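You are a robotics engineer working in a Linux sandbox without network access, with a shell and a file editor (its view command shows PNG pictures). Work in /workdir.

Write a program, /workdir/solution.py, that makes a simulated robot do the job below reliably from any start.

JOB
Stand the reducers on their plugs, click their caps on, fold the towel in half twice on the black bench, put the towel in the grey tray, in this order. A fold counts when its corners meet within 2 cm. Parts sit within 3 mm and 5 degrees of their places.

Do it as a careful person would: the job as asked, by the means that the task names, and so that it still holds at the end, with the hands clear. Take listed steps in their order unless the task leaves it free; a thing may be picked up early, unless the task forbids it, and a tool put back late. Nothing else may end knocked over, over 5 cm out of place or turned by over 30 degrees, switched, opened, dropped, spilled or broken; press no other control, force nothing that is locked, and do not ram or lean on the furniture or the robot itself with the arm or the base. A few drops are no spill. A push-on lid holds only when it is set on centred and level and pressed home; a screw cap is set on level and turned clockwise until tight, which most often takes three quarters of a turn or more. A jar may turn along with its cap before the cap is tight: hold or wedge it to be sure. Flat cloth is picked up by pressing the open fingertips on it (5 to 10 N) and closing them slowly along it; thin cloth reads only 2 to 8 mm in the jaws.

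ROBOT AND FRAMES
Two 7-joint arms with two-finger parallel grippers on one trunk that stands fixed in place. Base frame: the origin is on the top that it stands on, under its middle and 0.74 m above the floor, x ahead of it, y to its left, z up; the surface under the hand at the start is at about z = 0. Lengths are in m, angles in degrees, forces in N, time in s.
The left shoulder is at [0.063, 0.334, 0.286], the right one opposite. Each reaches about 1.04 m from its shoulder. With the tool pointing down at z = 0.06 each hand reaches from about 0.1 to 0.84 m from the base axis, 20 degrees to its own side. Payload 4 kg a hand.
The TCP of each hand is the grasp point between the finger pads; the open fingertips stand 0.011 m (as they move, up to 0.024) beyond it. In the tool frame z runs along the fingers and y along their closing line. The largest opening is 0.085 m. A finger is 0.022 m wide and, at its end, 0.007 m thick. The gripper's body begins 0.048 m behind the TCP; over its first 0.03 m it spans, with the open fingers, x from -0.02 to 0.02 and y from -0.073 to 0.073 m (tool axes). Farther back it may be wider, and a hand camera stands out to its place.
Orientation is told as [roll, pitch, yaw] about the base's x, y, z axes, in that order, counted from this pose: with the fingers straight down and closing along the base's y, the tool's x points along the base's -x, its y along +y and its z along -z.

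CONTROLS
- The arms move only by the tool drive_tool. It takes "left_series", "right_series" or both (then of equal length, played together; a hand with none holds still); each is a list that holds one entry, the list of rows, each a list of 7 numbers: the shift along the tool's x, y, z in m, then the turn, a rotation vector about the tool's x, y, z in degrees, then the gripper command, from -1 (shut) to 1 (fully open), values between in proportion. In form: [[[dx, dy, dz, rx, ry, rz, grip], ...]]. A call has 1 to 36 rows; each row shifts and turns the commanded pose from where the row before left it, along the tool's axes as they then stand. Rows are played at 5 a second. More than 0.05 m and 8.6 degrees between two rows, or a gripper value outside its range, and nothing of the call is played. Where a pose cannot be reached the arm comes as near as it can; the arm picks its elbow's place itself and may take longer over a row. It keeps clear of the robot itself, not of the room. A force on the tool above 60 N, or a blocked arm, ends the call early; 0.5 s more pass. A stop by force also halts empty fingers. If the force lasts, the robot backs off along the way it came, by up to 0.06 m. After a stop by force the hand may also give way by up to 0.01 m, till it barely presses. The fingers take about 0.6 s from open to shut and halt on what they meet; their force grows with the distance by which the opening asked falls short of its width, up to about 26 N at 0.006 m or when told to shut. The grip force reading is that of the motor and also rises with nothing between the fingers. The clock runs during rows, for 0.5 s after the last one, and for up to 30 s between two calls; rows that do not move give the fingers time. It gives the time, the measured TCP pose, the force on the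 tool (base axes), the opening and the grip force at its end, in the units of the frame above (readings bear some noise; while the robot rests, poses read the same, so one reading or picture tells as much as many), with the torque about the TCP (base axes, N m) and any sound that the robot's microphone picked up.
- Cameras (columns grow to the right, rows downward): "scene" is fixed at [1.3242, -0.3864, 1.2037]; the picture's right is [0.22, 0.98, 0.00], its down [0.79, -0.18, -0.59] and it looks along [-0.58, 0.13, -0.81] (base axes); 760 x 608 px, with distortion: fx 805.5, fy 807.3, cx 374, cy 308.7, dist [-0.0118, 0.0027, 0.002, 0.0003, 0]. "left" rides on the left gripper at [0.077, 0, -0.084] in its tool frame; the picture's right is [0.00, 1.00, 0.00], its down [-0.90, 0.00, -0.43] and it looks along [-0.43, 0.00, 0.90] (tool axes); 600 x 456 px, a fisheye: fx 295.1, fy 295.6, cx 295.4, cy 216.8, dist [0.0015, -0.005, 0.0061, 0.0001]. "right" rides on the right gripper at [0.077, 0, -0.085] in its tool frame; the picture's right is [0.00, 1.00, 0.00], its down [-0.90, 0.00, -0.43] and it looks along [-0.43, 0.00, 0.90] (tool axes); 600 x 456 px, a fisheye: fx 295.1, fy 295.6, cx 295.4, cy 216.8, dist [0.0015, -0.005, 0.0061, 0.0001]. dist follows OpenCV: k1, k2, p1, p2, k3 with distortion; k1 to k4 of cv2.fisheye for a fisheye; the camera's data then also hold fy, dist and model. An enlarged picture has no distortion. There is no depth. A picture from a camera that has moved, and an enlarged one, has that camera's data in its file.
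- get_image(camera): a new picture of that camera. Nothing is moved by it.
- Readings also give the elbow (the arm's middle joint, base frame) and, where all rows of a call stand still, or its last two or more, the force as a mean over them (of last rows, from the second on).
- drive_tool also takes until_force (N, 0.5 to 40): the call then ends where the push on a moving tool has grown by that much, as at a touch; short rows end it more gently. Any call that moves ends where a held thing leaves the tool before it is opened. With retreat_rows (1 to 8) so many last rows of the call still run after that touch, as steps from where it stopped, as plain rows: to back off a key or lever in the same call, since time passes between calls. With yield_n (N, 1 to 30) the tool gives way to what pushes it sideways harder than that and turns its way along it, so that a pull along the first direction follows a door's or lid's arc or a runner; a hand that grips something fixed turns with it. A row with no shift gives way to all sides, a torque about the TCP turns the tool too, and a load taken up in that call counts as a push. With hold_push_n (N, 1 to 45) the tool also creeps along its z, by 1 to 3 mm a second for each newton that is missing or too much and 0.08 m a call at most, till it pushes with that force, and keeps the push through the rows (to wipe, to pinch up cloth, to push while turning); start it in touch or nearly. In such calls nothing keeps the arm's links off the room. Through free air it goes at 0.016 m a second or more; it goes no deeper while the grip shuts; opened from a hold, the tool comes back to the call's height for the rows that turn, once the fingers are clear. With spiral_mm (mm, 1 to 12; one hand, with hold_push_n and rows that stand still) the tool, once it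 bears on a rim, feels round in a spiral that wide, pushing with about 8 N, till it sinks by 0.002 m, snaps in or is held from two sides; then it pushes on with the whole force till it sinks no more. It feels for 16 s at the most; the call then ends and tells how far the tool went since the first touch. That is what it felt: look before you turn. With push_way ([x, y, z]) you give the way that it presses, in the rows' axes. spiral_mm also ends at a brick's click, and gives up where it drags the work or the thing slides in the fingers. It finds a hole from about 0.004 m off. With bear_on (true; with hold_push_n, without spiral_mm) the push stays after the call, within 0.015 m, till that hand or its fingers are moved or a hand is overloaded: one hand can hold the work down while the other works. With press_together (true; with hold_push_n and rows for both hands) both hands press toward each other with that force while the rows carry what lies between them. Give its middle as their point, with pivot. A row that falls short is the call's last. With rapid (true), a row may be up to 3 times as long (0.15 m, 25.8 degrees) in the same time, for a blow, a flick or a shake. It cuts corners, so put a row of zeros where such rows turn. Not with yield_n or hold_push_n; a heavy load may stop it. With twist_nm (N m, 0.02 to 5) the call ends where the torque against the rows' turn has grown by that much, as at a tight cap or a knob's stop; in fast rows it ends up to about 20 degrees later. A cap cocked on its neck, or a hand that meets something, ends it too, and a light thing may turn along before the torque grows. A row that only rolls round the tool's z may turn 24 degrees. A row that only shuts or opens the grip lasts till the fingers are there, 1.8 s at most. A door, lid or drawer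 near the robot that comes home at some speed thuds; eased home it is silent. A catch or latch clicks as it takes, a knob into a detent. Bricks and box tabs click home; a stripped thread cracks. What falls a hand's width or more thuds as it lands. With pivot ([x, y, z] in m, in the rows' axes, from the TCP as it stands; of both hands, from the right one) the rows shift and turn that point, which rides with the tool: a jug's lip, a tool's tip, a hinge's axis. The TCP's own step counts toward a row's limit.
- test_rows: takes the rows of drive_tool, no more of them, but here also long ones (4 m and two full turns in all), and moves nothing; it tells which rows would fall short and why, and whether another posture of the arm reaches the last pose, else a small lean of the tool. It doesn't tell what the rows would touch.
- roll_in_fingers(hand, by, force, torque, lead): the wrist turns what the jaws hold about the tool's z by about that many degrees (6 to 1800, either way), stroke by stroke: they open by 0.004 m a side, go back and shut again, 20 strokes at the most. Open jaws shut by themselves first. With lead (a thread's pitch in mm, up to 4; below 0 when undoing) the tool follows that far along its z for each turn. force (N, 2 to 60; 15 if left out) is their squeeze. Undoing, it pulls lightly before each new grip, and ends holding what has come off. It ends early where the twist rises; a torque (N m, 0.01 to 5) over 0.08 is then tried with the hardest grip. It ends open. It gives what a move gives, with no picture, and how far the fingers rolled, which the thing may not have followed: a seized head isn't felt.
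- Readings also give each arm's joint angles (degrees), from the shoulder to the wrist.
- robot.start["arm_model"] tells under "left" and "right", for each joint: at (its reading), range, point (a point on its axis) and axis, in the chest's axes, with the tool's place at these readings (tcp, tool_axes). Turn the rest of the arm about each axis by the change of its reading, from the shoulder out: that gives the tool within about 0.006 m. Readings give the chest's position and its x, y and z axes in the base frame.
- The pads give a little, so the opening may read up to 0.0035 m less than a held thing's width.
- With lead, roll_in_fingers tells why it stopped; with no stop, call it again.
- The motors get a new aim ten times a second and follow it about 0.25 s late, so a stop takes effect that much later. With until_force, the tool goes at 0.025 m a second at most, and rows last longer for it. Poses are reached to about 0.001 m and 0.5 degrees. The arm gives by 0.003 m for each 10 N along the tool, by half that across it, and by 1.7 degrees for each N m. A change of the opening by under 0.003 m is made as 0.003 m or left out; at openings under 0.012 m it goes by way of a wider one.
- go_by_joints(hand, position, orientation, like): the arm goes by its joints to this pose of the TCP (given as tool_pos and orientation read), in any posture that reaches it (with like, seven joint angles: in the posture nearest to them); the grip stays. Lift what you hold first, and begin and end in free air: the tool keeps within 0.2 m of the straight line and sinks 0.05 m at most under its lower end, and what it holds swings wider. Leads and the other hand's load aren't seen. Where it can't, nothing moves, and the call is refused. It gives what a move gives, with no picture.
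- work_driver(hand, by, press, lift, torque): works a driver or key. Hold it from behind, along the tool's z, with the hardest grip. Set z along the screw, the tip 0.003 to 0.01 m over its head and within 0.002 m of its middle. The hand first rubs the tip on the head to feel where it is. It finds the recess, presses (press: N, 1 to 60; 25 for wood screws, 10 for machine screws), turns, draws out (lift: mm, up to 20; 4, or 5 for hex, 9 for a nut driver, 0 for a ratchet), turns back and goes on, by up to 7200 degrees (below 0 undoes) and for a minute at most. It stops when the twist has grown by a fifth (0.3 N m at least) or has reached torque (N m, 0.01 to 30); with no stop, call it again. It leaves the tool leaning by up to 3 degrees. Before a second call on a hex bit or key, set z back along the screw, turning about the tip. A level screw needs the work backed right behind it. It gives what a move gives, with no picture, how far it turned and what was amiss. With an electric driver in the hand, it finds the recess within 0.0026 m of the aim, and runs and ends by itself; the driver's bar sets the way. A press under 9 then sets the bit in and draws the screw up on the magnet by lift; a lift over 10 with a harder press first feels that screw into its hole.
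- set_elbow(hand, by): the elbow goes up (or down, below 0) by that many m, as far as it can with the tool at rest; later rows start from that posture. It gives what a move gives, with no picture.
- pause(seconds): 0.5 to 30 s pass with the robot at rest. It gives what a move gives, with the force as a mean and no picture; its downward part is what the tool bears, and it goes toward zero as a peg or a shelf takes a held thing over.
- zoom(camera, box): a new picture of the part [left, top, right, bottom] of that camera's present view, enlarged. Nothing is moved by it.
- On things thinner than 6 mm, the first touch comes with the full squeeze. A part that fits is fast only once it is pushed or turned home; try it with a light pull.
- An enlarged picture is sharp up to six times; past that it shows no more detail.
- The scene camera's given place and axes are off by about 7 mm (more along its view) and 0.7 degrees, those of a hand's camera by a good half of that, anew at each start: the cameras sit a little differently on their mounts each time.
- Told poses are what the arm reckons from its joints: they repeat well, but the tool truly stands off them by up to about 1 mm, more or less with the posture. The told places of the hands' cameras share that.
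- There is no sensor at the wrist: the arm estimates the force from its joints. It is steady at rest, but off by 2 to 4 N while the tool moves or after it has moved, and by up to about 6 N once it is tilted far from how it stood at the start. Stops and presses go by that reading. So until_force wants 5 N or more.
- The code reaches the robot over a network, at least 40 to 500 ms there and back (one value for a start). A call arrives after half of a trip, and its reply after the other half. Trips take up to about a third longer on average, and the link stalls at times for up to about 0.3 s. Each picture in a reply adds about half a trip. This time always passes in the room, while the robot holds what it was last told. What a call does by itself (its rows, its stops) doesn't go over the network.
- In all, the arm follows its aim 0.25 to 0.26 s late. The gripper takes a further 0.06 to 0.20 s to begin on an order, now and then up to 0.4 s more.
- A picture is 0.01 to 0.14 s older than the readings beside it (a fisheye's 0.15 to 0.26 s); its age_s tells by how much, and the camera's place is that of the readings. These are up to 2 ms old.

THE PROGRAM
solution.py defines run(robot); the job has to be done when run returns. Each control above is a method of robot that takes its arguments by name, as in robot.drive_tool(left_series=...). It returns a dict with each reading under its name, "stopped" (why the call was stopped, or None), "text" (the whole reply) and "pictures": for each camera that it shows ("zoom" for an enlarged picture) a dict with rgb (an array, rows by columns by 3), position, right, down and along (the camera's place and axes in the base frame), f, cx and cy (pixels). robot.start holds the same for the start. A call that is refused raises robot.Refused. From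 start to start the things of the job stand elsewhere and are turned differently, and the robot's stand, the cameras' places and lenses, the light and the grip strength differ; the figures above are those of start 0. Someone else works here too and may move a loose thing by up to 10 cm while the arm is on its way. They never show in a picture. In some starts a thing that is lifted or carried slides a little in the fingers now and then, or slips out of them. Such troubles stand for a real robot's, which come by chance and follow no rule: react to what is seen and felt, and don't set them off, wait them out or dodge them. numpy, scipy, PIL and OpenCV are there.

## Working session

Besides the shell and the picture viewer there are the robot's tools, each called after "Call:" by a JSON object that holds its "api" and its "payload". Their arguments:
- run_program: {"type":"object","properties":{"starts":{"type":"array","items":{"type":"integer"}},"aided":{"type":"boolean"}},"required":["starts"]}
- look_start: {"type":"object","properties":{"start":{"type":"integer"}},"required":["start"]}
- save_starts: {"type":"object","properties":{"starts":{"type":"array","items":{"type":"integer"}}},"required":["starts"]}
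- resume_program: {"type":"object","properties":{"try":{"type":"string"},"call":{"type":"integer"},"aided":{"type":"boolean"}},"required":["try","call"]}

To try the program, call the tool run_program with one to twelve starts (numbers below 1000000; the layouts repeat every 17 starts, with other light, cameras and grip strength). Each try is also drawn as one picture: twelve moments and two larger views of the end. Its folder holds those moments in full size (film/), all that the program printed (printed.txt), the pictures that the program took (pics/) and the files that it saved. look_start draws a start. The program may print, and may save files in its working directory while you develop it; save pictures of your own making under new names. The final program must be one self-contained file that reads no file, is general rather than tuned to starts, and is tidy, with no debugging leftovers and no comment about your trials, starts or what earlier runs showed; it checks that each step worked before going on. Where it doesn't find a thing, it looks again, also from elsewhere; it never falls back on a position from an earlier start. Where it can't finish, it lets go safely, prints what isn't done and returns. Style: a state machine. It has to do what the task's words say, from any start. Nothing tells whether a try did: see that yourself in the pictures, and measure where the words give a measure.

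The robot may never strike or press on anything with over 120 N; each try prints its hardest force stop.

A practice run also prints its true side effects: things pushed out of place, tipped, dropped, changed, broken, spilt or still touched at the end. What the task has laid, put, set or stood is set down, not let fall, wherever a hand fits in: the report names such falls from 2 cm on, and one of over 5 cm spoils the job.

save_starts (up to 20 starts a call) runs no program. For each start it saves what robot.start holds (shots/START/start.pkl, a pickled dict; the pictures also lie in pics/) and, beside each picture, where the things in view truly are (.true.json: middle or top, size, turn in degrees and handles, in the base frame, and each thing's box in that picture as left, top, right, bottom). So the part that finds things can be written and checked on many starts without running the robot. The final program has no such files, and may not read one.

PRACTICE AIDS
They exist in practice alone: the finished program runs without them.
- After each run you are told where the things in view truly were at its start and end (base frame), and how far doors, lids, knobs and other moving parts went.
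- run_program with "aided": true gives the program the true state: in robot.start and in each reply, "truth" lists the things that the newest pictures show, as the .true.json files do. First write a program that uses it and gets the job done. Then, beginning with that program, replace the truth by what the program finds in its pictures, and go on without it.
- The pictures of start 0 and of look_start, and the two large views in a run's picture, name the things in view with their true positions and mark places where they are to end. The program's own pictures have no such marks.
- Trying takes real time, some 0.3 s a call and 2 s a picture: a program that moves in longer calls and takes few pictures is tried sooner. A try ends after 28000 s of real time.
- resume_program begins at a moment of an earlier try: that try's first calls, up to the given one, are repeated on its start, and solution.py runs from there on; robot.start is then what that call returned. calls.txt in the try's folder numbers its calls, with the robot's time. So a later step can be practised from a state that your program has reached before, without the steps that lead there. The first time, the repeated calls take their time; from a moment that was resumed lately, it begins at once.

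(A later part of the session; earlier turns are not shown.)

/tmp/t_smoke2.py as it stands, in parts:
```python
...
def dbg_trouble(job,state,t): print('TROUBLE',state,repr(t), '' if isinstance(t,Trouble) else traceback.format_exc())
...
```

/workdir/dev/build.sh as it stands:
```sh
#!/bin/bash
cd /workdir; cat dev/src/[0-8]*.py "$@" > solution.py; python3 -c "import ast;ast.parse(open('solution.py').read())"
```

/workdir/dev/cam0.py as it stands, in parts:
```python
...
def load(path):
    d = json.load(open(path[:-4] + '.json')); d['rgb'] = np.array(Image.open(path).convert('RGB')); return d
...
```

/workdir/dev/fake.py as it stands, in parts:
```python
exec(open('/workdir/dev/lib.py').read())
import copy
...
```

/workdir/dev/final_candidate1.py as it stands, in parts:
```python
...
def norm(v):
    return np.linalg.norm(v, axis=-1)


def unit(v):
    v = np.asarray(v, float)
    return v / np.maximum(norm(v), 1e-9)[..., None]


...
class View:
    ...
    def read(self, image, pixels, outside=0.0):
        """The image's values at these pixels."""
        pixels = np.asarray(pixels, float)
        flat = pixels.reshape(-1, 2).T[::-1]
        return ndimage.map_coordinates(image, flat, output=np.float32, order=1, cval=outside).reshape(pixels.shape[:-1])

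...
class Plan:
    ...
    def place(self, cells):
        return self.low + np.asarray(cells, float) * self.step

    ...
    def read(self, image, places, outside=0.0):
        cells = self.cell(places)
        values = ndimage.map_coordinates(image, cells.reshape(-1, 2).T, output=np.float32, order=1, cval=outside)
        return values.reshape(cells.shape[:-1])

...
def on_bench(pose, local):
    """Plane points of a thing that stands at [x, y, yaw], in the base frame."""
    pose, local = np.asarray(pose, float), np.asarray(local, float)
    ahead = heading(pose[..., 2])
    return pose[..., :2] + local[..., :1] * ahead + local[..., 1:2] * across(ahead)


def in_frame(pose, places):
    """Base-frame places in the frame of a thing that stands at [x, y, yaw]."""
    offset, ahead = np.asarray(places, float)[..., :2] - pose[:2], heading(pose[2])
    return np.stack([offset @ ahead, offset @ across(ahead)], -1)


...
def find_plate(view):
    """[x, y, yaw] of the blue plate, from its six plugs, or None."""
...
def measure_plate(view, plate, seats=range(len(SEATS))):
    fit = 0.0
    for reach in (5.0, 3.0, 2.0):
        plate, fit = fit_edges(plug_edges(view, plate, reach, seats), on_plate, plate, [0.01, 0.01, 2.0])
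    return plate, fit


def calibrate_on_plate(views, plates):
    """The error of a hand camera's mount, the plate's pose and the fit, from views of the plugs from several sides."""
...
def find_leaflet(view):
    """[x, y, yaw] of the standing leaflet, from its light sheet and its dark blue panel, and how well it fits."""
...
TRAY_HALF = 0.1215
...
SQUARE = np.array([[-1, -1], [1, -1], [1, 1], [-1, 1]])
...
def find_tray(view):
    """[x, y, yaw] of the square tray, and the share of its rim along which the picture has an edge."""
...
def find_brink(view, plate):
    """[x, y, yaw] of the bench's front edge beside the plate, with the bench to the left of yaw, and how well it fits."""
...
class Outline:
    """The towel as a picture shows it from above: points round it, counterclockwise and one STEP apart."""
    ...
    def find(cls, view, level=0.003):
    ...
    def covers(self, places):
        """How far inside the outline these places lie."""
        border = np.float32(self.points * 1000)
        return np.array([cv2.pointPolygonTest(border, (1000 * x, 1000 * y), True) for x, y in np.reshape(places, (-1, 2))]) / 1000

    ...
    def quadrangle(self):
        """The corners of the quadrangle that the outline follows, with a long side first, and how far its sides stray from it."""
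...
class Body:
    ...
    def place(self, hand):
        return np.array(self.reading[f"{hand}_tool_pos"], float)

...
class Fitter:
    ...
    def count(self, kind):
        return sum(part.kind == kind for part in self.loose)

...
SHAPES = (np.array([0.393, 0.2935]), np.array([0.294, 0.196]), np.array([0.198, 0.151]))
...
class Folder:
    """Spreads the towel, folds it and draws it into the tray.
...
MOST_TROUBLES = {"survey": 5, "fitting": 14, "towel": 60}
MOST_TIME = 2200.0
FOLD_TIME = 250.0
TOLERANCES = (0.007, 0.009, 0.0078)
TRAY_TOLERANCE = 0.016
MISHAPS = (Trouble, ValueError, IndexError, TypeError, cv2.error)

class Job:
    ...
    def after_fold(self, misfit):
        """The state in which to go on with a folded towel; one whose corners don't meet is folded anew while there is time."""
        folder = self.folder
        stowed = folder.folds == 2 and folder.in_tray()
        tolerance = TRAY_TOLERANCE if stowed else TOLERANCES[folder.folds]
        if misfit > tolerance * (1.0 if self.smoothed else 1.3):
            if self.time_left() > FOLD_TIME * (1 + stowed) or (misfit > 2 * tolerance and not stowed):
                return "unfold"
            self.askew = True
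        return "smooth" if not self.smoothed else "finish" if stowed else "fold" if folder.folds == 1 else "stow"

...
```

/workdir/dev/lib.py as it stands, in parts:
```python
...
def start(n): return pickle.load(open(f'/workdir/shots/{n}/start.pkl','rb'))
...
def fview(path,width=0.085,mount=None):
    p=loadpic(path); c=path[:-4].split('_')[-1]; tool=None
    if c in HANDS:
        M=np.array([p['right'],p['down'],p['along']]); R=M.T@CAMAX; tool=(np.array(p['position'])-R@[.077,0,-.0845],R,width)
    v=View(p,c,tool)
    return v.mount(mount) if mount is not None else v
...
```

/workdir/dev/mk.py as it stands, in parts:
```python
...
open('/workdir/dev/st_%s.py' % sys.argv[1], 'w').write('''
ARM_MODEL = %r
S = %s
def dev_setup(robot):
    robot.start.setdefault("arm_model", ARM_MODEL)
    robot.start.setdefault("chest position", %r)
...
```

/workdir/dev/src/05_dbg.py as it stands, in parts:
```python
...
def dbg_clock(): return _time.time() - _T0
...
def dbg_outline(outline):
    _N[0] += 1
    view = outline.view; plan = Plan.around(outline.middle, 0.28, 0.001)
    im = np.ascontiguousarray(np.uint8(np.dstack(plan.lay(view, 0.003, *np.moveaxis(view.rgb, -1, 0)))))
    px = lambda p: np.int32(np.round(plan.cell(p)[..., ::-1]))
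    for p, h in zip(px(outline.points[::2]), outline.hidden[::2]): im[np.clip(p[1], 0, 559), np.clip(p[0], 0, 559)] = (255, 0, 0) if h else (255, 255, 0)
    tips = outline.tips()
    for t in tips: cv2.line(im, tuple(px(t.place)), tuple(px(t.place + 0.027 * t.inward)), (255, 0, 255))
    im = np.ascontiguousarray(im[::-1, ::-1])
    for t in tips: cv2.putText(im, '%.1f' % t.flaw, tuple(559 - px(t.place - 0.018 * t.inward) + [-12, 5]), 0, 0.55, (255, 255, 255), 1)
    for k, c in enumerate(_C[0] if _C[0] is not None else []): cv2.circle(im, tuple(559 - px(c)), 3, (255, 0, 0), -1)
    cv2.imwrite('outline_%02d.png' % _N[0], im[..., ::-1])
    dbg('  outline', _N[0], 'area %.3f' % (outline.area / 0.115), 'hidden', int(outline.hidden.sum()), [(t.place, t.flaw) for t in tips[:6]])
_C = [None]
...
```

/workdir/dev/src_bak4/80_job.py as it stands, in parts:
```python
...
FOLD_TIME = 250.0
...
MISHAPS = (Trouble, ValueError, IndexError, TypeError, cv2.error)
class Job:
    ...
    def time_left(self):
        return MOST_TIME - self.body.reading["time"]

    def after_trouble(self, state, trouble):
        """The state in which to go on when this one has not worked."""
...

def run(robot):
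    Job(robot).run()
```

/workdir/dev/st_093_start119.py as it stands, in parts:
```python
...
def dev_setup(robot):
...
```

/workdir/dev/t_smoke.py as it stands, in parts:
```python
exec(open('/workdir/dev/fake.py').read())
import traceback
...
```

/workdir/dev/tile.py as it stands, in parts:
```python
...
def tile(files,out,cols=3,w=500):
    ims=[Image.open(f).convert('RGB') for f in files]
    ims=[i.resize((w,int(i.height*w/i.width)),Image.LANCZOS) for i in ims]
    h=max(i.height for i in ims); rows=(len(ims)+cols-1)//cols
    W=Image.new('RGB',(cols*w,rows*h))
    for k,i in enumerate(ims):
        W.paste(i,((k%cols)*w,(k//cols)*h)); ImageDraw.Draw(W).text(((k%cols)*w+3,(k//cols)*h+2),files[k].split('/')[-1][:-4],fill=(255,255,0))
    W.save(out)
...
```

```bash
cd /workdir; cat > /tmp/an.py <<'EOF'
exec(open('/workdir/dev/lib.py').read())
import pickle
TR={200:[0.185,0.146,133],201:[0.156,0.117,132],202:[0.178,0.16,141],203:[0.218,0.137,151],204:[0.153,0.121,139],205:[0.229,0.1,139],206:[0.298,0.062,116],207:[0.271,0.064,82],208:[0.295,0.031,99],209:[0.171,0.151,131]}
last=int(sys.argv[1])
for n in map(int,sys.argv[2:]):
    ps=sorted(glob.glob(f'/workdir/runs/102_start{n}/pics/*_right.png'),key=lambda p:int(os.path.basename(p).split('_')[0]))[1:]
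    mf=f'/tmp/mount{n}.npy'
    if not os.path.exists(mf):
        views=[fview(p) for p in ps[:4]]; plates=[measure_plate(v,find_plate(v))[0] for v in views]
        np.save(mf,calibrate_on_plate(views,plates)[0])
    m=np.load(mf); out=[]
    for p in ps[-last:]:
        v=fview(p,mount=m)
        if v.place[2]<0.24: continue
        o=Outline.find(v,0.005)
        if o is None or o.hidden.any(): continue
        k=int(np.abs(np.log(o.area/np.array([s.prod() for s in SHAPES]))).argmin())
        if k<2: o=Outline.find(v,0.002+0.0015*k)
        try: c,stray=o.quadrangle()
        except Exception: continue
        sides=norm(np.roll(c,-1,0)-c)-np.tile(SHAPES[k],2); d=norm(c[:2]-c[2:]); mis=max(stray,np.abs(sides).max()/1.5,abs(d[0]-d[1])/2)
        tray=np.percentile(np.abs(in_frame(np.array(TR[n]),o.points)).max(1),90)<TRAY_HALF+0.01
        print(n,os.path.basename(p)[:-10],'folds',k,'TRAY' if tray else '    ','mis %.1f'%(mis*1e3),'sides',(sides*1e3).round(),'skew %.1f stray %.1f'%((d[0]-d[1])*1e3,stray*1e3),'blunt',(-o.covers(c)*1e3).round(),'area %.3f'%(o.area/SHAPES[k].prod()),flush=True)
EOF
(timeout 120 python3 /tmp/an.py 9 202 203 204 205 > /tmp/a1.txt 2>&1 &  timeout 120 python3 /tmp/an.py 9 206 207 208 209 > /tmp/a2.txt 2>&1; wait); cat /tmp/a1.txt /tmp/a2.txt
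```

```text
202 421 folds 1      mis 2.6 sides [ 3.  0.  4. -0.] skew 1.6 stray 2.6 blunt [ 2.  1.  3. -0.] area 1.015
202 432 folds 1      mis 2.4 sides [ 3.  1.  4. -0.] skew 2.5 stray 2.0 blunt [ 2. -0.  3.  1.] area 1.015
202 465 folds 2      mis 6.2 sides [-6.  0.  4.  5.] skew -2.0 stray 6.2 blunt [1. 0. 2. 8.] area 1.015
202 471 folds 2      mis 5.2 sides [-6. -0.  5.  4.] skew -4.0 stray 5.2 blunt [ 1. -1.  2.  9.] area 1.011
202 501 folds 2 TRAY mis 10.6 sides [16.  2. -3. -9.] skew 4.7 stray 4.9 blunt [ 5. 10.  3. 11.] area 0.986
202 507 folds 2 TRAY mis 11.3 sides [-2. -7. 17.  3.] skew 5.0 stray 7.5 blunt [ 1. 11.  5. 10.] area 1.004
203 455 folds 1      mis 2.9 sides [4. 2. 0. 1.] skew -3.7 stray 2.9 blunt [ 1. -2.  6.  7.] area 1.017
203 466 folds 1      mis 3.0 sides [4. 3. 1. 0.] skew -2.5 stray 3.0 blunt [ 1. -3.  6.  6.] area 1.018
203 499 folds 2      mis 4.9 sides [-6.  1.  3.  1.] skew -5.8 stray 4.9 blunt [0. 1. 2. 8.] area 0.998
203 505 folds 2      mis 4.4 sides [-7.  1.  2.  1.] skew -6.3 stray 3.1 blunt [-0.  0.  2. 10.] area 0.995
203 507 folds 2      mis 10.3 sides [-9.  2.  6.  0.] skew -14.9 stray 10.3 blunt [ 7. -1.  2. 15.] area 0.993
203 525 folds 2 TRAY mis 5.6 sides [ 8.  3. -6. -4.] skew -8.5 stray 1.9 blunt [ 1. 12.  2.  3.] area 0.999
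203 527 folds 2 TRAY mis 5.1 sides [ 8.  5. -3. -4.] skew -7.7 stray 1.6 blunt [ 1. 10.  2.  2.] area 1.014
204 574 folds 1      mis 3.7 sides [0. 1. 5. 2.] skew 0.7 stray 3.7 blunt [ 6.  5.  2. -1.] area 1.015
204 584 folds 1      mis 4.4 sides [1. 0. 5. 3.] skew 2.7 stray 4.4 blunt [ 7.  4.  3. -2.] area 1.017
204 617 folds 2      mis 3.3 sides [-4.  2. -0.  2.] skew 6.2 stray 3.3 blunt [2. 3. 3. 6.] area 1.000
204 623 folds 2      mis 2.8 sides [-4.  2. -1.  2.] skew 5.1 stray 2.3 blunt [3. 2. 2. 6.] area 0.997
204 625 folds 2      mis 6.4 sides [  2.  -4. -10.   1.] skew 3.7 stray 2.7 blunt [3. 7. 9. 4.] area 0.959
204 643 folds 2 TRAY mis 5.8 sides [ 9.  4. -0. -4.] skew -4.6 stray 2.0 blunt [ 1. 11.  5.  8.] area 1.003
204 645 folds 2 TRAY mis 6.0 sides [ 9.  5. -2. -2.] skew -2.3 stray 1.8 blunt [2. 9. 2. 8.] area 1.012
205 547 folds 1      mis 3.1 sides [5. 2. 0. 1.] skew -0.9 stray 1.4 blunt [2. 2. 1. 5.] area 1.014
205 558 folds 1      mis 3.8 sides [6. 1. 0. 1.] skew 0.0 stray 1.1 blunt [2. 2. 1. 4.] area 1.016
205 590 folds 2      mis 3.5 sides [-5.  2.  1.  3.] skew 7.0 stray 2.5 blunt [1. 1. 4. 4.] area 1.007
205 597 folds 2      mis 3.8 sides [-6.  2.  2.  3.] skew 6.0 stray 2.6 blunt [1. 0. 5. 4.] area 1.006
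205 599 folds 2      mis 5.3 sides [ 4. -0. -4.  2.] skew 5.7 stray 5.3 blunt [6. 6. 7. 0.] area 1.000
205 616 folds 2 TRAY mis 10.8 sides [16.  8. -6. -6.] skew -6.4 stray 1.3 blunt [ 7. 15.  4.  3.] area 1.018
205 619 folds 2 TRAY mis 11.1 sides [17. 10. -6. -5.] skew -6.7 stray 3.3 blunt [ 6. 15.  1.  3.] area 1.032
206 688 folds 1      mis 2.3 sides [ 3.  0.  3. -0.] skew 3.0 stray 1.3 blunt [ 6.  4.  2. -1.] area 1.011
206 698 folds 1      mis 2.6 sides [ 4.  0.  3. -1.] skew 3.6 stray 1.0 blunt [5. 4. 2. 0.] area 1.010
206 731 folds 2      mis 5.7 sides [ 1.  2. -3.  3.] skew 11.4 stray 2.7 blunt [ 5.  5.  3. 14.] area 0.997
206 738 folds 2      mis 5.6 sides [ 3.  1. -3.  2.] skew 11.2 stray 2.5 blunt [ 6.  5.  2. 14.] area 0.997
206 757 folds 2 TRAY mis 9.6 sides [-14.   3.  -1.  -1.] skew -0.9 stray 3.1 blunt [ 3.  7.  6. 15.] area 0.946
206 763 folds 2 TRAY mis 9.2 sides [-14.   1.   1.   3.] skew 7.6 stray 4.8 blunt [ 7.  5.  5. 17.] area 0.956
207 1011 folds 1      mis 5.8 sides [2. 5. 9. 4.] skew 4.6 stray 3.9 blunt [ 0.  1. 12.  6.] area 1.042
207 1021 folds 1      mis 6.1 sides [2. 5. 9. 4.] skew 4.6 stray 2.5 blunt [-0.  1. 12.  6.] area 1.041
207 1054 folds 2      mis 3.3 sides [ 4.  5. -2.  5.] skew -5.0 stray 3.3 blunt [ 6. 12.  2.  3.] area 1.027
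207 1060 folds 2      mis 4.0 sides [ 5.  6. -2.  3.] skew -4.8 stray 3.3 blunt [ 5. 12.  2.  2.] area 1.025
207 1080 folds 2 TRAY mis 6.4 sides [-5. -6.  8. 10.] skew 1.4 stray 2.7 blunt [5. 6. 2. 9.] area 1.005
207 1086 folds 2 TRAY mis 6.6 sides [-2. -6.  8. 10.] skew 2.2 stray 2.7 blunt [4. 6. 1. 9.] area 1.024
208 681 folds 1      mis 2.8 sides [4. 3. 4. 3.] skew -0.8 stray 2.6 blunt [-3.  2.  4.  7.] area 1.029
208 692 folds 1      mis 2.7 sides [4. 2. 4. 2.] skew -1.0 stray 2.7 blunt [-2.  2.  3.  8.] area 1.027
208 724 folds 2      mis 4.1 sides [-6.  2.  3.  3.] skew 4.0 stray 1.8 blunt [1. 1. 3. 3.] area 1.011
208 730 folds 2      mis 4.4 sides [ 3.  3. -7.  2.] skew 3.2 stray 1.5 blunt [3. 4. 1. 1.] area 1.008
208 750 folds 2 TRAY mis 4.2 sides [ 6.  5. -3. -1.] skew 6.9 stray 2.1 blunt [-0.  5.  3.  2.] area 1.023
208 752 folds 2 TRAY mis 5.3 sides [-2.  0.  8.  6.] skew 4.6 stray 2.4 blunt [ 2.  2. -2.  1.] area 1.042
209 948 folds 1      mis 3.2 sides [ 5. -1.  3.  1.] skew -3.4 stray 2.8 blunt [ 2. -2. 11.  6.] area 1.013
209 958 folds 1      mis 3.6 sides [ 5. -1.  2.  2.] skew -5.1 stray 2.1 blunt [ 2. -0.  7.  7.] area 1.013
209 990 folds 2      mis 7.2 sides [-8. -0. 10.  9.] skew 0.6 stray 7.2 blunt [ 4. -0.  3. 17.] area 1.025
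209 996 folds 2      mis 7.6 sides [-9. -0. 11.  7.] skew -2.0 stray 6.2 blunt [ 3. -0.  1. 18.] area 1.020
209 1025 folds 2 TRAY mis 14.8 sides [22.  7. -9. -5.] skew 5.9 stray 3.1 blunt [ 1. 18.  4.  2.] area 1.023
209 1031 folds 2 TRAY mis 12.5 sides [19.  8. -9. -4.] skew 8.6 stray 3.6 blunt [ 2. 17.  4.  3.] area 1.030
```

```bash
cd /workdir; cat dev/st_093_start119.py | cut -c1-600; tail -22 runs/102_start202/calls.txt; cat dev/src/05_dbg.py | head -60; sed -n '/^class Body/,/def place/p' solution.py; grep -n "def update_room" -A10 solution.py
```

```text
ARM_MODEL = {'left': {'at': [34.45, 40.82, -0.62, 46.01, 0.42, 93.15, 145.08], 'range': [[-175.0, 175.0], [-126.0, 126.0], [-175.0, 175.0], [2.0, 145.0], [-175.0, 175.0], [-117.0, 117.0], [-175.0, 175.0]], 'point': [[0.06, 0.33, -0.1283], [0.063, 0.3344, 0.0], [0.18, 0.2619, 0.1592], [0.2898, 0.1789, 0.3185], [0.4568, 0.0546, 0.3301], [0.5435, -0.0061, 0.3359], [0.5434, -0.0062, 0.1685]], 'axis': [[0.0, 0.0, -1.0], [0.5657, 0.8246, 0.0], [0.539, -0.3698, 0.7568], [0.5725, 0.8199, -0.0071], [0.8189, -0.5713, 0.0553], [0.5722, 0.8201, 0.0003], [0.0004, 0.0, -1.0]], 'slides': [False, False, False
S = {'brink': [0.6198411490658216, 0.018610416184216882, 495.026978751847], 'plate': [0.6191265021423915, -0.40615359504555265, 315.026978751847], 'leaflet': [0.32400000000000045, -0.5279999999999996, 127.33333333333333], 'tray': [0.1545, 0.12100000000000005, 49.5], 'mounts': {'scene': [-0.00177, -0.00378, 0.0075, -0.00452, -0.01079, 0.00794], 'left': [0.0033, 0.0016, -0.00414, -0.00174, 0.00589, -0.01143], 'right': [0.00395, 0.00136, 0.00342, -0.0027, 0.00594, 0.00166]}}
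def dev_setup(robot):
    robot.start.setdefault("arm_model", ARM_MODEL)
    robot.start.setdefault("chest position", [-0.0001, -0.0, 0.2858])
    for c in ("scene", "left"): robot.start["pictures"].setdefault(c, next(iter(robot.start["pictures"].values())))
    job = Job(robot); body, room = job.body, job.room
    for h in HANDS:
        w = body.width(h)
        body.opening[h] = OPEN if w > 0.08 else 0.0 if w < 0.015 else w
    for k in ('brink', 'plate', 'leaflet', 'tray'): setattr(room, k, np.array(S[k]))
    body.mounts = {k: np.array(v) for k, v in S['mounts'].items()}
    job.fitter.seats = [CLICKED] * 6; job.fitter.update_room()
    return job
438 721.9 s drive_tool
439 723.3 s drive_tool
440 724.9 s drive_tool
441 725.7 s drive_tool
442 731.4 s drive_tool
443 732.2 s drive_tool
444 738.0 s drive_tool
445 744.0 s drive_tool
446 745.4 s drive_tool
447 747.0 s drive_tool
448 752.9 s drive_tool
449 757.1 s drive_tool
450 757.3 s get_image
451 759.8 s drive_tool
452 761.2 s drive_tool
453 763.0 s drive_tool
454 764.2 s drive_tool
455 767.1 s drive_tool
456 767.2 s get_image
457 771.8 s drive_tool
458 771.9 s get_image
459 774.6 s drive_tool
def dbg(*args):
    def fmt(a):
        if isinstance(a, (list, tuple)): return '[' + ' '.join(fmt(b) for b in a) + ']'
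        if isinstance(a, np.ndarray): return fmt(a.tolist()) if a.ndim else fmt(a.item())
        if isinstance(a, (float, np.floating)): return ('%.3f' if abs(a) < 1 else '%.1f') % a
        return str(a)
    with open('dbg.txt', 'a') as f: f.write(' '.join(fmt(a) for a in args) + '\n')




import time as _time
_T0 = _time.time()
def dbg_clock(): return _time.time() - _T0
def dbg_cloth(body, what, camera='scene'):
    r = body.robot.get_image(camera=camera)
    t = [x for x in r.get('truth', []) if x['name'] == 'towel']
    if not t: return
    t = t[0]; c = _C[0] = np.array(t['own_corners'])
    dbg('    [%s]' % what, c, 'sides', norm(c - np.roll(c, -1, 0)), 'diag', norm(c[:2] - c[2:]), 'open', t.get('lies_open'), 'top', t.get('top_z'), 'MAX %.0f %.0f' % (1e3 * norm(c[:, None] - c).max(), 1e3 * norm(c[:, None, :2] - c[:, :2]).max()))
_N = [0]
def dbg_outline(outline):
    _N[0] += 1
    view = outline.view; plan = Plan.around(outline.middle, 0.28, 0.001)
    im = np.ascontiguousarray(np.uint8(np.dstack(plan.lay(view, 0.003, *np.moveaxis(view.rgb, -1, 0)))))
    px = lambda p: np.int32(np.round(plan.cell(p)[..., ::-1]))
    for p, h in zip(px(outline.points[::2]), outline.hidden[::2]): im[np.clip(p[1], 0, 559), np.clip(p[0], 0, 559)] = (255, 0, 0) if h else (255, 255, 0)
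    tips = outline.tips()
    for t in tips: cv2.line(im, tuple(px(t.place)), tuple(px(t.place + 0.027 * t.inward)), (255, 0, 255))
    im = np.ascontiguousarray(im[::-1, ::-1])
    for t in tips: cv2.putText(im, '%.1f' % t.flaw, tuple(559 - px(t.place - 0.018 * t.inward) + [-12, 5]), 0, 0.55, (255, 255, 255), 1)
    for k, c in enumerate(_C[0] if _C[0] is not None else []): cv2.circle(im, tuple(559 - px(c)), 3, (255, 0, 0), -1)
    cv2.imwrite('outline_%02d.png' % _N[0], im[..., ::-1])
    dbg('  outline', _N[0], 'area %.3f' % (outline.area / 0.115), 'hidden', int(outline.hidden.sum()), [(t.place, t.flaw) for t in tips[:6]])
_C = [None]

def dbg_why(body):
    r = body.reading
    return [r[h + '_joint angles'] for h in HANDS], ' | '.join(l for l in r['text'].split('\n') if not l.startswith(('left_', 'right_', 'time', 'chest')))[:400]
def dbg_corner(folder, what):
    body, room = folder.body, folder.room
    q = folder.outline.quadrangle()[0]; k = ((q - q.mean(0)) @ folder.heartward).argmin(); c = q[k]
    room.look_over('right', c + 0.04 * ring(4))
    v = body.view('right'); p = v.project(at_height(c + 0.02 * unit(q.mean(0) - c), 0.008)); r = 0.06 / v.pixel_size(at_height(c, 0.0))
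    z = body.robot.zoom(camera='right', box=[int(p[0] - r), int(p[1] - 0.76 * r), int(p[0] + r), int(p[1] + 0.76 * r)])
    _Z[0] += 1; cv2.imwrite('corner_%02d.png' % _Z[0], z['pictures']['zoom']['rgb'][..., ::-1])
    dbg_cloth(body, 'corner %d %s' % (_Z[0], what))
_Z = [0]
def dbg_trouble(job, state, trouble):
    import traceback
    dbg('TROUBLE', state, repr(trouble), job.body.reading['stopped'], job.body.sounds.strip()[-40:], '' if isinstance(trouble, Trouble) else traceback.format_exc()[-700:])
class Body:
    """The robot's arms, grippers and cameras."""

    def __init__(self, robot):
        self.robot = robot
        self.reading = robot.start
        self.sounds = ""
        self.opening = {hand: OPEN for hand in HANDS}
        self.mounts = {camera: np.zeros(6) for camera in ("scene",) + HANDS}
        self.shoulder, self.shoulder_sense, self.wrist_sense = {}, {}, {}
        for hand in HANDS:
            model = robot.start["arm_model"][hand]
            points = np.array(model["point"])
            self.shoulder[hand] = points[1] + robot.start["chest position"]
            self.shoulder_sense[hand] = np.sign(model["axis"][0][2])
            self.wrist_sense[hand] = np.sign(np.dot(model["axis"][6], np.array(model["tool_axes"])[2]))
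            self.upper_arm, self.forearm = norm(points[3] - points[1]), norm(points[5] - points[3])
            self.hand_length = norm(points[5] - model["tcp"])
        self.tilts = self._least_tilts()

    def _least_tilts(self):
        """For each distance from the shoulder and height, in cm, the least outward tilt at which the fingertips get there."""
        tilts = np.arange(-56.0, 57.0, 2.0)
        spots = grid(np.arange(0.0, 1.05, 0.01), np.arange(0.0, 0.6, 0.01), tilts)
        poses = np.zeros(spots.shape[:-1] + (6,))
        poses[..., [0, 2, 4]], poses[..., 3] = spots, 180.0
        poses[..., :3] += at_height(self.shoulder["left"], 0.0) - tool_axes(poses[0, 0])[..., 2] * tip_reach(0.0)
        return tilts[np.argmin(np.abs(tilts) + 3000 * np.maximum(0.016 - self.arm("left", poses)[2], 0), -1)]

    def tilt(self, hand, tips):
        """The least outward tilt at which the hand's fingertips get to these points."""
        cells = 100 * np.stack([norm(tips[..., :2] - self.shoulder[hand][:2]), tips[..., 2]])
        return ndimage.map_coordinates(self.tilts, cells.reshape(2, -1), order=1, mode="nearest").reshape(tips.shape[:-1])

    def holding_poses(self, hand, tips, yaws):
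        """Poses that put the shut fingertips at these points, as upright as the arm allows."""
        tips = np.asarray(tips, float)
        off_middle = heading(yaws - self.middle_yaw(hand, tips))
        tilt = self.tilt(hand, tips)[..., None] * off_middle * [1, -1]
        poses = np.concatenate([tips, np.broadcast_to(yaws, tips.shape[:-1])[..., None], tilt], -1)
        return advanced(poses, -tip_reach(0.0))

    def tips(self, hand):
        """Where the shut fingertips are."""
        return self.place(hand) + self.axes(hand)[:, 2] * tip_reach(0.0)

    def place(self, hand):
1251:    def update_room(self):
1252-        self.room.posts = np.array(self.posts() + self.heap)
1253-
1254-    def note_heap(self, view):
1255-        """Keep the hand off the crumpled towel."""
1256-        outline = Outline.find(view, 0.015)
1257-        if outline is not None:
1258-            places = Plan(outline.points.min(0), outline.points.max(0), 0.025).places.reshape(-1, 2)
1259-            self.heap = [(*place, 0.014, min(0.01 + 1.3 * depth, 0.08)) for place, depth in zip(places, outline.covers(places)) if depth > 0.006]
1260-
1261-    def note(self, view, middle, half=0.3):
```

```bash
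cd /workdir; (nohup python3 /tmp/an.py 400 200 > /tmp/b200.txt 2>&1; nohup python3 /tmp/an.py 400 207 > /tmp/b207.txt 2>&1) > /dev/null 2>&1 &
cd /workdir; python3 - <<'EOF'
def sub(path, old, new):
    s = open(path).read(); assert s.count(old) == 1, (path, old); open(path, 'w').write(s.replace(old, new))
J='dev/src/80_job.py'
sub(J,"MOST_TIME = 2200.0\nFOLD_TIME = 250.0\nTOLERANCES = (0.007, 0.009, 0.0078)\nTRAY_TOLERANCE = 0.016\n","MOST_TIME = 7200.0\nFOLD_TIME = 250.0\nREFOLD_TIME = 1000.0\nTOLERANCES = (0.007, 0.009, 0.0065)\nTRAY_TOLERANCE = 0.008\n")
sub(J,"self.time_left() > FOLD_TIME * (1 + stowed) or","self.time_left() > REFOLD_TIME or")
exec(open('/workdir/dev/lib.py').read())
n=202
ps=sorted(glob.glob(f'/workdir/runs/102_start{n}/pics/*_right.png'))[1:]
views=[fview(p) for p in ps[:4]]; plates=[measure_plate(v,find_plate(v))[0] for v in views]
m,plate,fit=calibrate_on_plate(views,plates)
leaf=find_leaflet(views[0]); brink=find_brink(fview(ps[4],mount=m),plate)
tray=find_tray(fview(f'/workdir/runs/102_start{n}/pics/474_right.png',mount=m))
print(plate,fit,leaf,brink,tray)
old=open('dev/st_093_start119.py').read()
S=dict(brink=brink[0].tolist(),plate=plate.tolist(),leaflet=leaf[0].tolist(),tray=tray[0].tolist(),mounts=dict(scene=[0.]*6,left=[0.]*6,right=m.tolist()))
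am=start(202%17)['arm_model']
open('dev/st_102_start202.py','w').write("\nARM_MODEL = %r\nS = %r\n"%(am,S)+old[old.index('def dev_setup'):])
open('dev/x27.py','w').write('''
def run(robot):
    job = dev_setup(robot); f = job.folder = Folder(job.body, job.room); job.stage = "towel"
    f.folds, job.smoothed = 2, True
    f.expected = on_bench(job.room.tray, TRAY_HALF * SQUARE)
    f.heartward = unit(np.array([0.178, 0.175]) - [0.24, 0.078])
    state, t0, c0 = "study", job.body.reading["time"], dbg_clock()
    while state != "done" and job.body.reading["time"] < t0 + 110 and dbg_clock() < c0 + 200:
        print("==", state, round(job.body.reading["time"]))
        try:
            state = getattr(job, state)()
        except (*MISHAPS, robot.Refused) as trouble:
            dbg_trouble(job, state, trouble)
            state = job.after_trouble(state, trouble)
    print("next", state)
''')
EOF
./dev/build.sh dev/st_102_start202.py dev/x27.py; (nohup python3 /tmp/an.py 400 201 > /tmp/b201.txt 2>&1; nohup python3 /tmp/an.py 400 209 > /tmp/b209.txt 2>&1) > /dev/null 2>&1 &
```

```text
[  0.58365886  -0.44029005 314.84139436] 1.0064794816414686 (array([  0.316,  -0.568, 128.   ]), 4.251284599304199) (array([ 5.83557954e-01, -1.61633269e-02,  4.94841394e+02]), 0.9307780861854553) (array([ 0.1785,  0.161 , 51.    ]), 0.6926372647285461)
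```

Call:
{"api": "resume_program", "payload": {"try": "102_start202", "call": 454, "aided": true}}

```text
start 202: the program crashed; ended at 764 s after 0 calls; force stops 0; side effects: none; picture: runs/103_start202/film.png
truly, at the start (base frame, m): large reducer middle [0.803, -0.463, 0.023], turned 163.0 degrees; large reducer middle [0.477, -0.065, 0.023], turned -34.0 degrees; large reducer middle [0.604, -0.265, 0.023], turned -137.0 degrees; small reducer middle [0.689, -0.344, 0.02], turned 172.0 degrees; small reducer middle [0.73, -0.429, 0.02], turned 52.0 degrees; small reducer middle [0.751, -0.224, 0.02], turned 89.0 degrees; red dust cap middle [0.67, -0.179, 0.006], turned -53.0 degrees; red dust cap middle [0.404, -0.257, 0.006], turned 170.0 degrees; red dust cap middle [0.596, -0.077, 0.006], turned -154.0 degrees; yellow dust cap middle [0.492, -0.296, 0.006], turned 64.0 degrees; yellow dust cap middle [0.469, -0.183, 0.006], turned -160.0 degrees; yellow dust cap middle [0.439, 0.014, 0.006], turned -68.0 degrees; towel middle [0.315, -0.174, 0.024], its own corners [[0.394, -0.224, 0.009], [0.325, -0.27, 0.001], [0.318, -0.232, 0.042], [0.305, -0.05, 0.001]], 21% lying open; black bench top [0.305, -0.26, 0.0], turned 135.0 degrees; towel tray top [0.178, 0.16, 0.004], turned 141.0 degrees; fittings leaflet middle [0.318, -0.573, 0.133], turned 128.0 degrees
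truly, at the end (base frame, m): large reducer middle [0.612, -0.521, 0.035], turned 162.0 degrees; large reducer middle [0.558, -0.467, 0.035], turned -95.0 degrees; large reducer middle [0.505, -0.414, 0.035], turned -140.0 degrees; small reducer middle [0.556, -0.363, 0.032], turned -176.0 degrees; small reducer middle [0.61, -0.416, 0.032], turned 28.0 degrees; small reducer middle [0.662, -0.47, 0.032], turned 90.0 degrees; red dust cap middle [0.505, -0.414, 0.054], turned -56.0 degrees; red dust cap middle [0.612, -0.521, 0.054], turned -154.0 degrees; red dust cap middle [0.558, -0.467, 0.054], turned -157.0 degrees; yellow dust cap middle [0.61, -0.416, 0.049], turned 103.0 degrees; yellow dust cap middle [0.556, -0.363, 0.049], turned -161.0 degrees; yellow dust cap middle [0.662, -0.47, 0.049], turned -71.0 degrees; towel middle [0.178, 0.175, 0.009], its own corners [[0.233, 0.076, 0.011], [0.24, 0.075, 0.005], [0.25, 0.083, 0.005], [0.238, 0.077, 0.012]], 26% lying open; black bench top [0.305, -0.26, 0.0], turned 135.0 degrees; towel tray top [0.178, 0.16, 0.004], turned 141.0 degrees; grey tray middle [0.178, 0.16, 0.013], turned 141.0 degrees
Traceback (most recent call last):
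  File "solution.py", line 2770, in run
    job = dev_setup(robot); f = job.folder = Folder(job.body, job.room); job.stage = "towel"
  File "solution.py", line 2759, in dev_setup
    for c in ("scene", "left"): robot.start["pictures"].setdefault(c, next(iter(robot.start["pictures"].values())))
                                                                      ~~~~^^^^^^^^^^^^^^^^^^^^^^^^^^^^^^^^^^^^^^^^
StopIteration
```

```bash
cd /workdir; cp dev/final_candidate1.py solution.py; d=$(ls -d runs/103* | head -1); echo $d; cut -c1-260 $d/dbg.txt; cut -c1-150 /tmp/b200.txt; echo; cut -c1-150 /tmp/b201.txt
```

```text
runs/103_start202
200 015 folds 2      mis 75.3 sides [113.  39. -63.   9.] skew 36.8 stray 18.1 blunt [61. 21.  9.  1.] area 0.978
200 321 folds 2      mis 30.4 sides [ 46.  38. -11. -40.] skew -14.8 stray 22.5 blunt [27.  9. 32. 23.] area 0.947
200 370 folds 1      mis 65.5 sides [ 77. -47. -46.  98.] skew -11.3 stray 29.4 blunt [12. 39. 20. 12.] area 1.040
200 393 folds 0      mis 68.7 sides [-103.  -20.  -24.   15.] skew 0.2 stray 19.2 blunt [ 6.  4. 15.  9.] area 0.817
200 413 folds 0      mis 35.7 sides [-35. -38. -47. -54.] skew 14.2 stray 8.3 blunt [ 7. 21. -7. -2.] area 0.752
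200 440 folds 0      mis 42.3 sides [  4. -31.  -8. -63.] skew 7.2 stray 9.8 blunt [ 3. 12. 23.  5.] area 0.824
200 458 folds 0      mis 3.5 sides [-4.  4.  3.  2.] skew 1.8 stray 3.5 blunt [ 8. 13.  5. 12.] area 1.002
200 477 folds 0      mis 3.3 sides [3. 3. 4. 5.] skew -1.9 stray 2.0 blunt [7. 9. 4. 7.] area 1.020
200 498 folds 1      mis 2.6 sides [3. 2. 4. 0.] skew 0.8 stray 1.8 blunt [ 2. -2.  8.  2.] area 1.018
200 509 folds 1      mis 2.7 sides [3. 2. 4. 0.] skew 1.8 stray 1.7 blunt [ 2. -1.  7.  3.] area 1.019
200 543 folds 2      mis 8.1 sides [-2.  0.  8. 12.] skew -9.7 stray 7.8 blunt [ 1.  1.  1. 20.] area 1.040
200 550 folds 2      mis 9.0 sides [-2.  1.  7. 14.] skew -7.2 stray 5.7 blunt [ 1.  0.  1. 19.] area 1.047
200 598 folds 1      mis 66.7 sides [ 67.  32. 100.  -8.] skew -15.9 stray 32.1 blunt [-10.   7.  14.  22.] area 1.374
200 616 folds 0      mis 20.5 sides [  0. -23.   2.   9.] skew 19.5 stray 20.5 blunt [ 9. 28.  8. 12.] area 0.961
200 635 folds 0      mis 26.5 sides [  7. -35. -13. -40.] skew 4.9 stray 19.6 blunt [27.  7. -0. -1.] area 0.856
200 637 folds 0      mis 27.2 sides [  7. -35. -14. -41.] skew 4.4 stray 13.7 blunt [27.  7. -0. -1.] area 0.856
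200 657 folds 0      mis 4.0 sides [-3.  1.  4.  4.] skew -1.9 stray 4.0 blunt [27. 12. 11. 10.] area 0.997
200 676 folds 0      mis 4.3 sides [3. 2. 3. 4.] skew -0.9 stray 4.3 blunt [26.  8.  6.  9.] area 1.008
200 695 folds 0      mis 4.3 sides [ 6.  5. -6. -1.] skew -0.9 stray 2.3 blunt [11.  9. 13.  9.] area 0.998
200 713 folds 0      mis 3.2 sides [5. 4. 1. 2.] skew 0.8 stray 1.9 blunt [8. 7. 6. 5.] area 1.016
200 734 folds 1      mis 13.9 sides [21. -3. -3.  5.] skew -10.8 stray 7.1 blunt [ 8. 20. -4. -1.] area 1.030
200 793 folds 2      mis 101.8 sides [ 112.   40.  153. -107.] skew 34.2 stray 34.7 blunt [15. 11. 62.  6.] area 1.136
200 840 folds 1      mis 73.8 sides [-39.  10.  72.  46.] skew 147.6 stray 28.5 blunt [ 5.  3. 27. 12.] area 1.006
200 871 folds 1      mis 109.9 sides [-89.  87. 165. -11.] skew 36.8 stray 19.2 blunt [ 4.  9. 33. 31.] area 1.076
200 888 folds 1      mis 118.7 sides [178. -32. -79. 102.] skew 36.9 stray 25.7 blunt [26. 44.  0.  9.] area 1.087
200 938 folds 1      mis 110.9 sides [ 122.   -7. -151.  166.] skew 180.3 stray 14.4 blunt [40. 16.  2.  3.] area 1.047
200 992 folds 1      mis 85.5 sides [  71.   27.   80. -128.] skew 12.4 stray 31.3 blunt [24.  2.  7.  8.] area 0.908
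200 1050 folds 1      mis 86.4 sides [130. -16.  10. -59.] skew -116.0 stray 11.1 blunt [10. 54. -2. 24.] area 0.826
200 1069 folds 0      mis 10.0 sides [ -2.  -0. -11.   0.] skew -15.4 stray 10.0 blunt [14.  9. 29.  6.] area 0.966
200 1088 folds 0      mis 33.0 sides [-50. -19.   7.  10.] skew 14.8 stray 10.5 blunt [ 9.  3. 27. 13.] area 0.912
200 1113 folds 0      mis 25.0 sides [  6.  18.   0. -38.] skew 43.2 stray 16.2 blunt [11. 16. 24. 19.] area 0.948
200 1131 folds 0      mis 22.7 sides [  8.  31.  -7. -29.] skew 45.5 stray 20.9 blunt [12. 19. 41. 24.] area 0.955

201 321 folds 2      mis 47.0 sides [-24.  71.  51. -44.] skew -11.9 stray 40.2 blunt [-1. 17. 58. 18.] area 0.970
201 380 folds 2      mis 101.2 sides [  3. -58. 152.  52.] skew -151.0 stray 43.7 blunt [-19.  14.  16.  82.] area 0.949
201 410 folds 1      mis 114.2 sides [171.  24. -83.  42.] skew -53.8 stray 20.3 blunt [-3. 20. -8. -0.] area 1.096
201 426 folds 1      mis 106.9 sides [ 137. -160.   94.   69.] skew 53.2 stray 19.5 blunt [-1.  1. -1. 20.] area 1.023
201 456 folds 1      mis 100.3 sides [151.  48.  -3. -73.] skew 22.1 stray 24.1 blunt [ 6.  5. 12.  5.] area 1.078
201 474 folds 0      mis 23.3 sides [-35.  11. -30. -25.] skew 31.1 stray 12.5 blunt [17. 11. 27. -5.] area 0.883
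201 495 folds 0      mis 31.8 sides [-48.   1.  -6.   1.] skew 26.2 stray 8.1 blunt [10.  4. 19.  8.] area 0.923
201 535 folds 2      mis 111.6 sides [  9.  31. 167. -61.] skew 67.8 stray 29.5 blunt [14.  8. 16. -1.] area 1.038
201 576 folds 1      mis 113.5 sides [170. -11. -86.  87.] skew 2.7 stray 31.4 blunt [ 6. 16. -3. 14.] area 1.101
201 593 folds 0      mis 14.6 sides [ -6.   7.  -1. -10.] skew -22.7 stray 14.6 blunt [13. 11. 17. -2.] area 0.972
201 614 folds 0      mis 4.7 sides [1. 1. 3. 2.] skew -9.5 stray 4.6 blunt [ 7.  7. 21.  4.] area 1.002
201 631 folds 0      mis 3.9 sides [2. 4. 6. 2.] skew -7.9 stray 2.2 blunt [ 5.  6. 21.  4.] area 1.015
201 650 folds 0      mis 38.0 sides [-33.   9. -57.  -1.] skew 38.6 stray 10.5 blunt [ 7.  6. 18. -3.] area 0.891
201 671 folds 0      mis 4.4 sides [ 2. -3. -4.  6.] skew 3.5 stray 4.4 blunt [ 7. 15. 11. 16.] area 0.994
201 682 folds 0      mis 4.8 sides [ 2. -0.  0.  5.] skew 7.1 stray 4.8 blunt [ 6.  7.  6. 16.] area 1.005
201 701 folds 0      mis 3.5 sides [ 3. -2. -0.  5.] skew 4.1 stray 3.3 blunt [ 6. 15. 10. 15.] area 1.000
201 712 folds 0      mis 3.6 sides [ 2. -0.  1.  4.] skew 7.2 stray 3.1 blunt [ 6.  8.  5. 15.] area 1.005
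201 732 folds 1      mis 3.2 sides [4. 2. 1. 4.] skew -6.3 stray 1.8 blunt [-2. -1.  7.  9.] area 1.025
201 743 folds 1      mis 2.9 sides [4. 2. 1. 3.] skew -5.7 stray 1.6 blunt [-2. -0.  6.  8.] area 1.023
201 775 folds 2      mis 6.3 sides [-2.  2.  8.  5.] skew 0.8 stray 6.3 blunt [ 0. -1.  2. 15.] area 1.027
201 781 folds 2      mis 6.9 sides [-1.  2.  8.  4.] skew 1.9 stray 6.9 blunt [ 0. -1.  2. 14.] area 1.024
201 810 folds 2 TRAY mis 16.3 sides [24.  9.  4. -5.] skew -19.4 stray 9.3 blunt [ 4. 21.  3. 13.] area 1.041
201 812 folds 2 TRAY mis 16.6 sides [25. 11.  5. -5.] skew -20.4 stray 11.0 blunt [ 3. 19.  0. 13.] area 1.062
201 841 folds 1      mis 117.2 sides [-45.  11. 176.  72.] skew 106.4 stray 46.6 blunt [ 8.  6. 69. -3.] area 1.069
201 858 folds 1      mis 73.0 sides [ 102.   60.   19. -110.] skew -0.4 stray 19.9 blunt [ 9. -4. 13. 16.] area 0.971
201 878 folds 0      mis 10.0 sides [-14.  -4.  -6.   2.] skew 11.3 stray 10.0 blunt [15. -6. 13. 11.] area 0.968
201 892 folds 0      mis 10.9 sides [ -6. -12.   3.   7.] skew 15.5 stray 10.9 blunt [ 4. 10.  9.  8.] area 0.979
201 911 folds 0      mis 27.0 sides [  9. -31. -10. -41.] skew 11.8 stray 6.6 blunt [23.  7.  2. -0.] area 0.869
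201 931 folds 0      mis 4.0 sides [-5. -1.  6.  5.] skew 1.6 stray 4.0 blunt [19. 10. 12.  6.] area 0.998
201 952 folds 0      mis 10.3 sides [ 5.  1. -1.  3.] skew 4.9 stray 10.3 blunt [25.  5.  7.  5.] area 1.001
201 970 folds 0      mis 3.6 sides [ 1. -2.  3.  5.] skew 2.5 stray 3.0 blunt [21.  4. 15.  5.] area 1.003
201 986 folds 0      mis 3.8 sides [6. 2. 1. 3.] skew -1.0 stray 2.5 blunt [21.  3.  9.  4.] area 1.013
201 1006 folds 0      mis 3.8 sides [ 2. -1.  3.  6.] skew -0.4 stray 2.2 blunt [21.  3. 14.  5.] area 1.007
201 1020 folds 0      mis 3.2 sides [5. 1. 1. 5.] skew -1.7 stray 2.3 blunt [21.  3.  6.  4.] area 1.014
201 1038 folds 0      mis 27.5 sides [-19.  15. -41.   1.] skew 40.7 stray 16.9 blunt [ 7. 16. -7. -2.] area 0.949
201 1064 folds 1      mis 114.8 sides [  92. -127.  172.  127.] skew -36.0 stray 88.3 blunt [ 9. -7.  3. 56.] area 1.385
201 1081 folds 1      mis 62.5 sides [ 74. -77.  94.  46.] skew 17.1 stray 28.0 blunt [10.  0. 11. 12.] area 1.169
201 1108 folds 0      mis 32.9 sides [  2. -32.  -1. -49.] skew 9.5 stray 20.0 blunt [16.  5.  8. -1.] area 0.865
201 1127 folds 0      mis 34.7 sides [ 3. -2. -3. -0.] skew 6.3 stray 34.7 blunt [ 5. 24.  4. 45.] area 0.971
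201 1148 folds 0      mis 7.3 sides [1. 1. 4. 2.] skew 0.8 stray 7.3 blunt [-1. 16.  8. 18.] area 1.004cut: runs/103_start202/dbg.txt: No such file or directory
```

```bash
cd /workdir; python3 dev/strip.py; diff dev/final_candidate1.py solution.py; cp solution.py dev/final_candidate2.py; cat runs/102_start201/printed.txt; python3 - <<'EOF'
from PIL import Image
import glob, os
ps=[p for p in sorted(glob.glob('/workdir/runs/102_start201/pics/*.png'),key=lambda p:int(os.path.basename(p).split('_')[0])) if 810<=int(os.path.basename(p).split('_')[0])<=878]
print([os.path.basename(p) for p in ps])
ps=ps[:6]
W=Image.new('RGB',(3*450,2*342))
for k,p in enumerate(ps): W.paste(Image.open(p).convert('RGB').resize((450,342)),(k%3*450,k//3*342))
W.save('/workdir/view/tray_out_201.png')
EOF
sed "s#^exec(open('/workdir/dev/fake.py').read())#exec(open('/workdir/dev/fake.py').read()); exec(compile(open('/workdir/solution.py').read().replace('def run(self):\\\\n        state = \"locate\"', 'def run(self, state):'),'solution.py','exec'))#" dev/t_smoke.py > /tmp/t_smoke3.py; pkill -f /tmp/an.py; timeout 45 python3 /tmp/t_smoke3.py 102 2>&1 | tail -4
```

```text
undefined set()
attrs never read set() lines 2645
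2353c2353
< MOST_TIME = 2200.0
---
> MOST_TIME = 7200.0
2355,2356c2355,2357
< TOLERANCES = (0.007, 0.009, 0.0078)
< TRAY_TOLERANCE = 0.016
---
> REFOLD_TIME = 1000.0
> TOLERANCES = (0.007, 0.009, 0.0065)
> TRAY_TOLERANCE = 0.008
2547c2548
<             if self.time_left() > FOLD_TIME * (1 + stowed) or (misfit > 2 * tolerance and not stowed):
---
>             if self.time_left() > REFOLD_TIME or (misfit > 2 * tolerance and not stowed):
lay_by_neighbour: the towel has slipped out of the fingers
lay_by_diagonal: the towel has slipped out of the fingers
Not done: 2 folds to make, 1 towel to put in the tray.
['810_right.png', '812_right.png', '814_right.png', '826_left.png', '828_left.png', '841_right.png', '843_right.png', '858_right.png', '861_left.png', '862_right.png', '878_right.png']
Done: reducers stood, caps clicked on, towel folded twice and in the tray.
102 time 13.465779542922974 499.99999999999983
Not done: 1 towel to put in the tray.
```

View /workdir/view/tray_out_201.png

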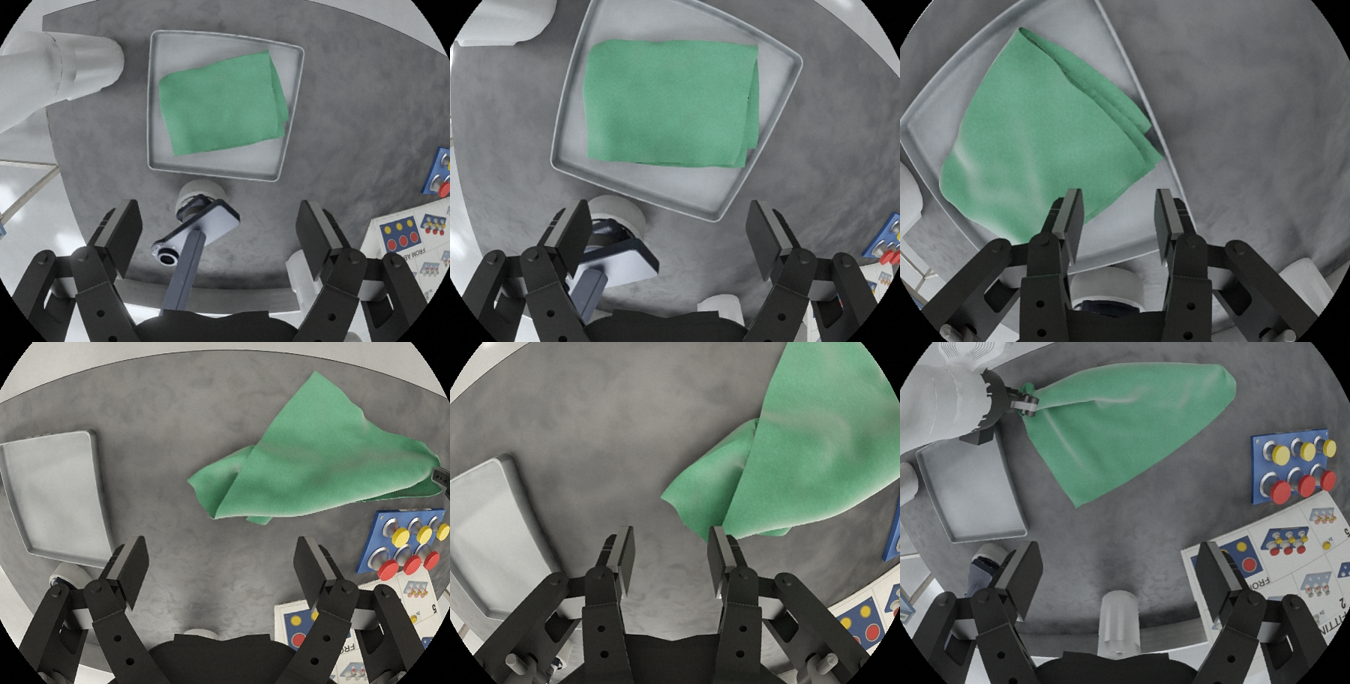

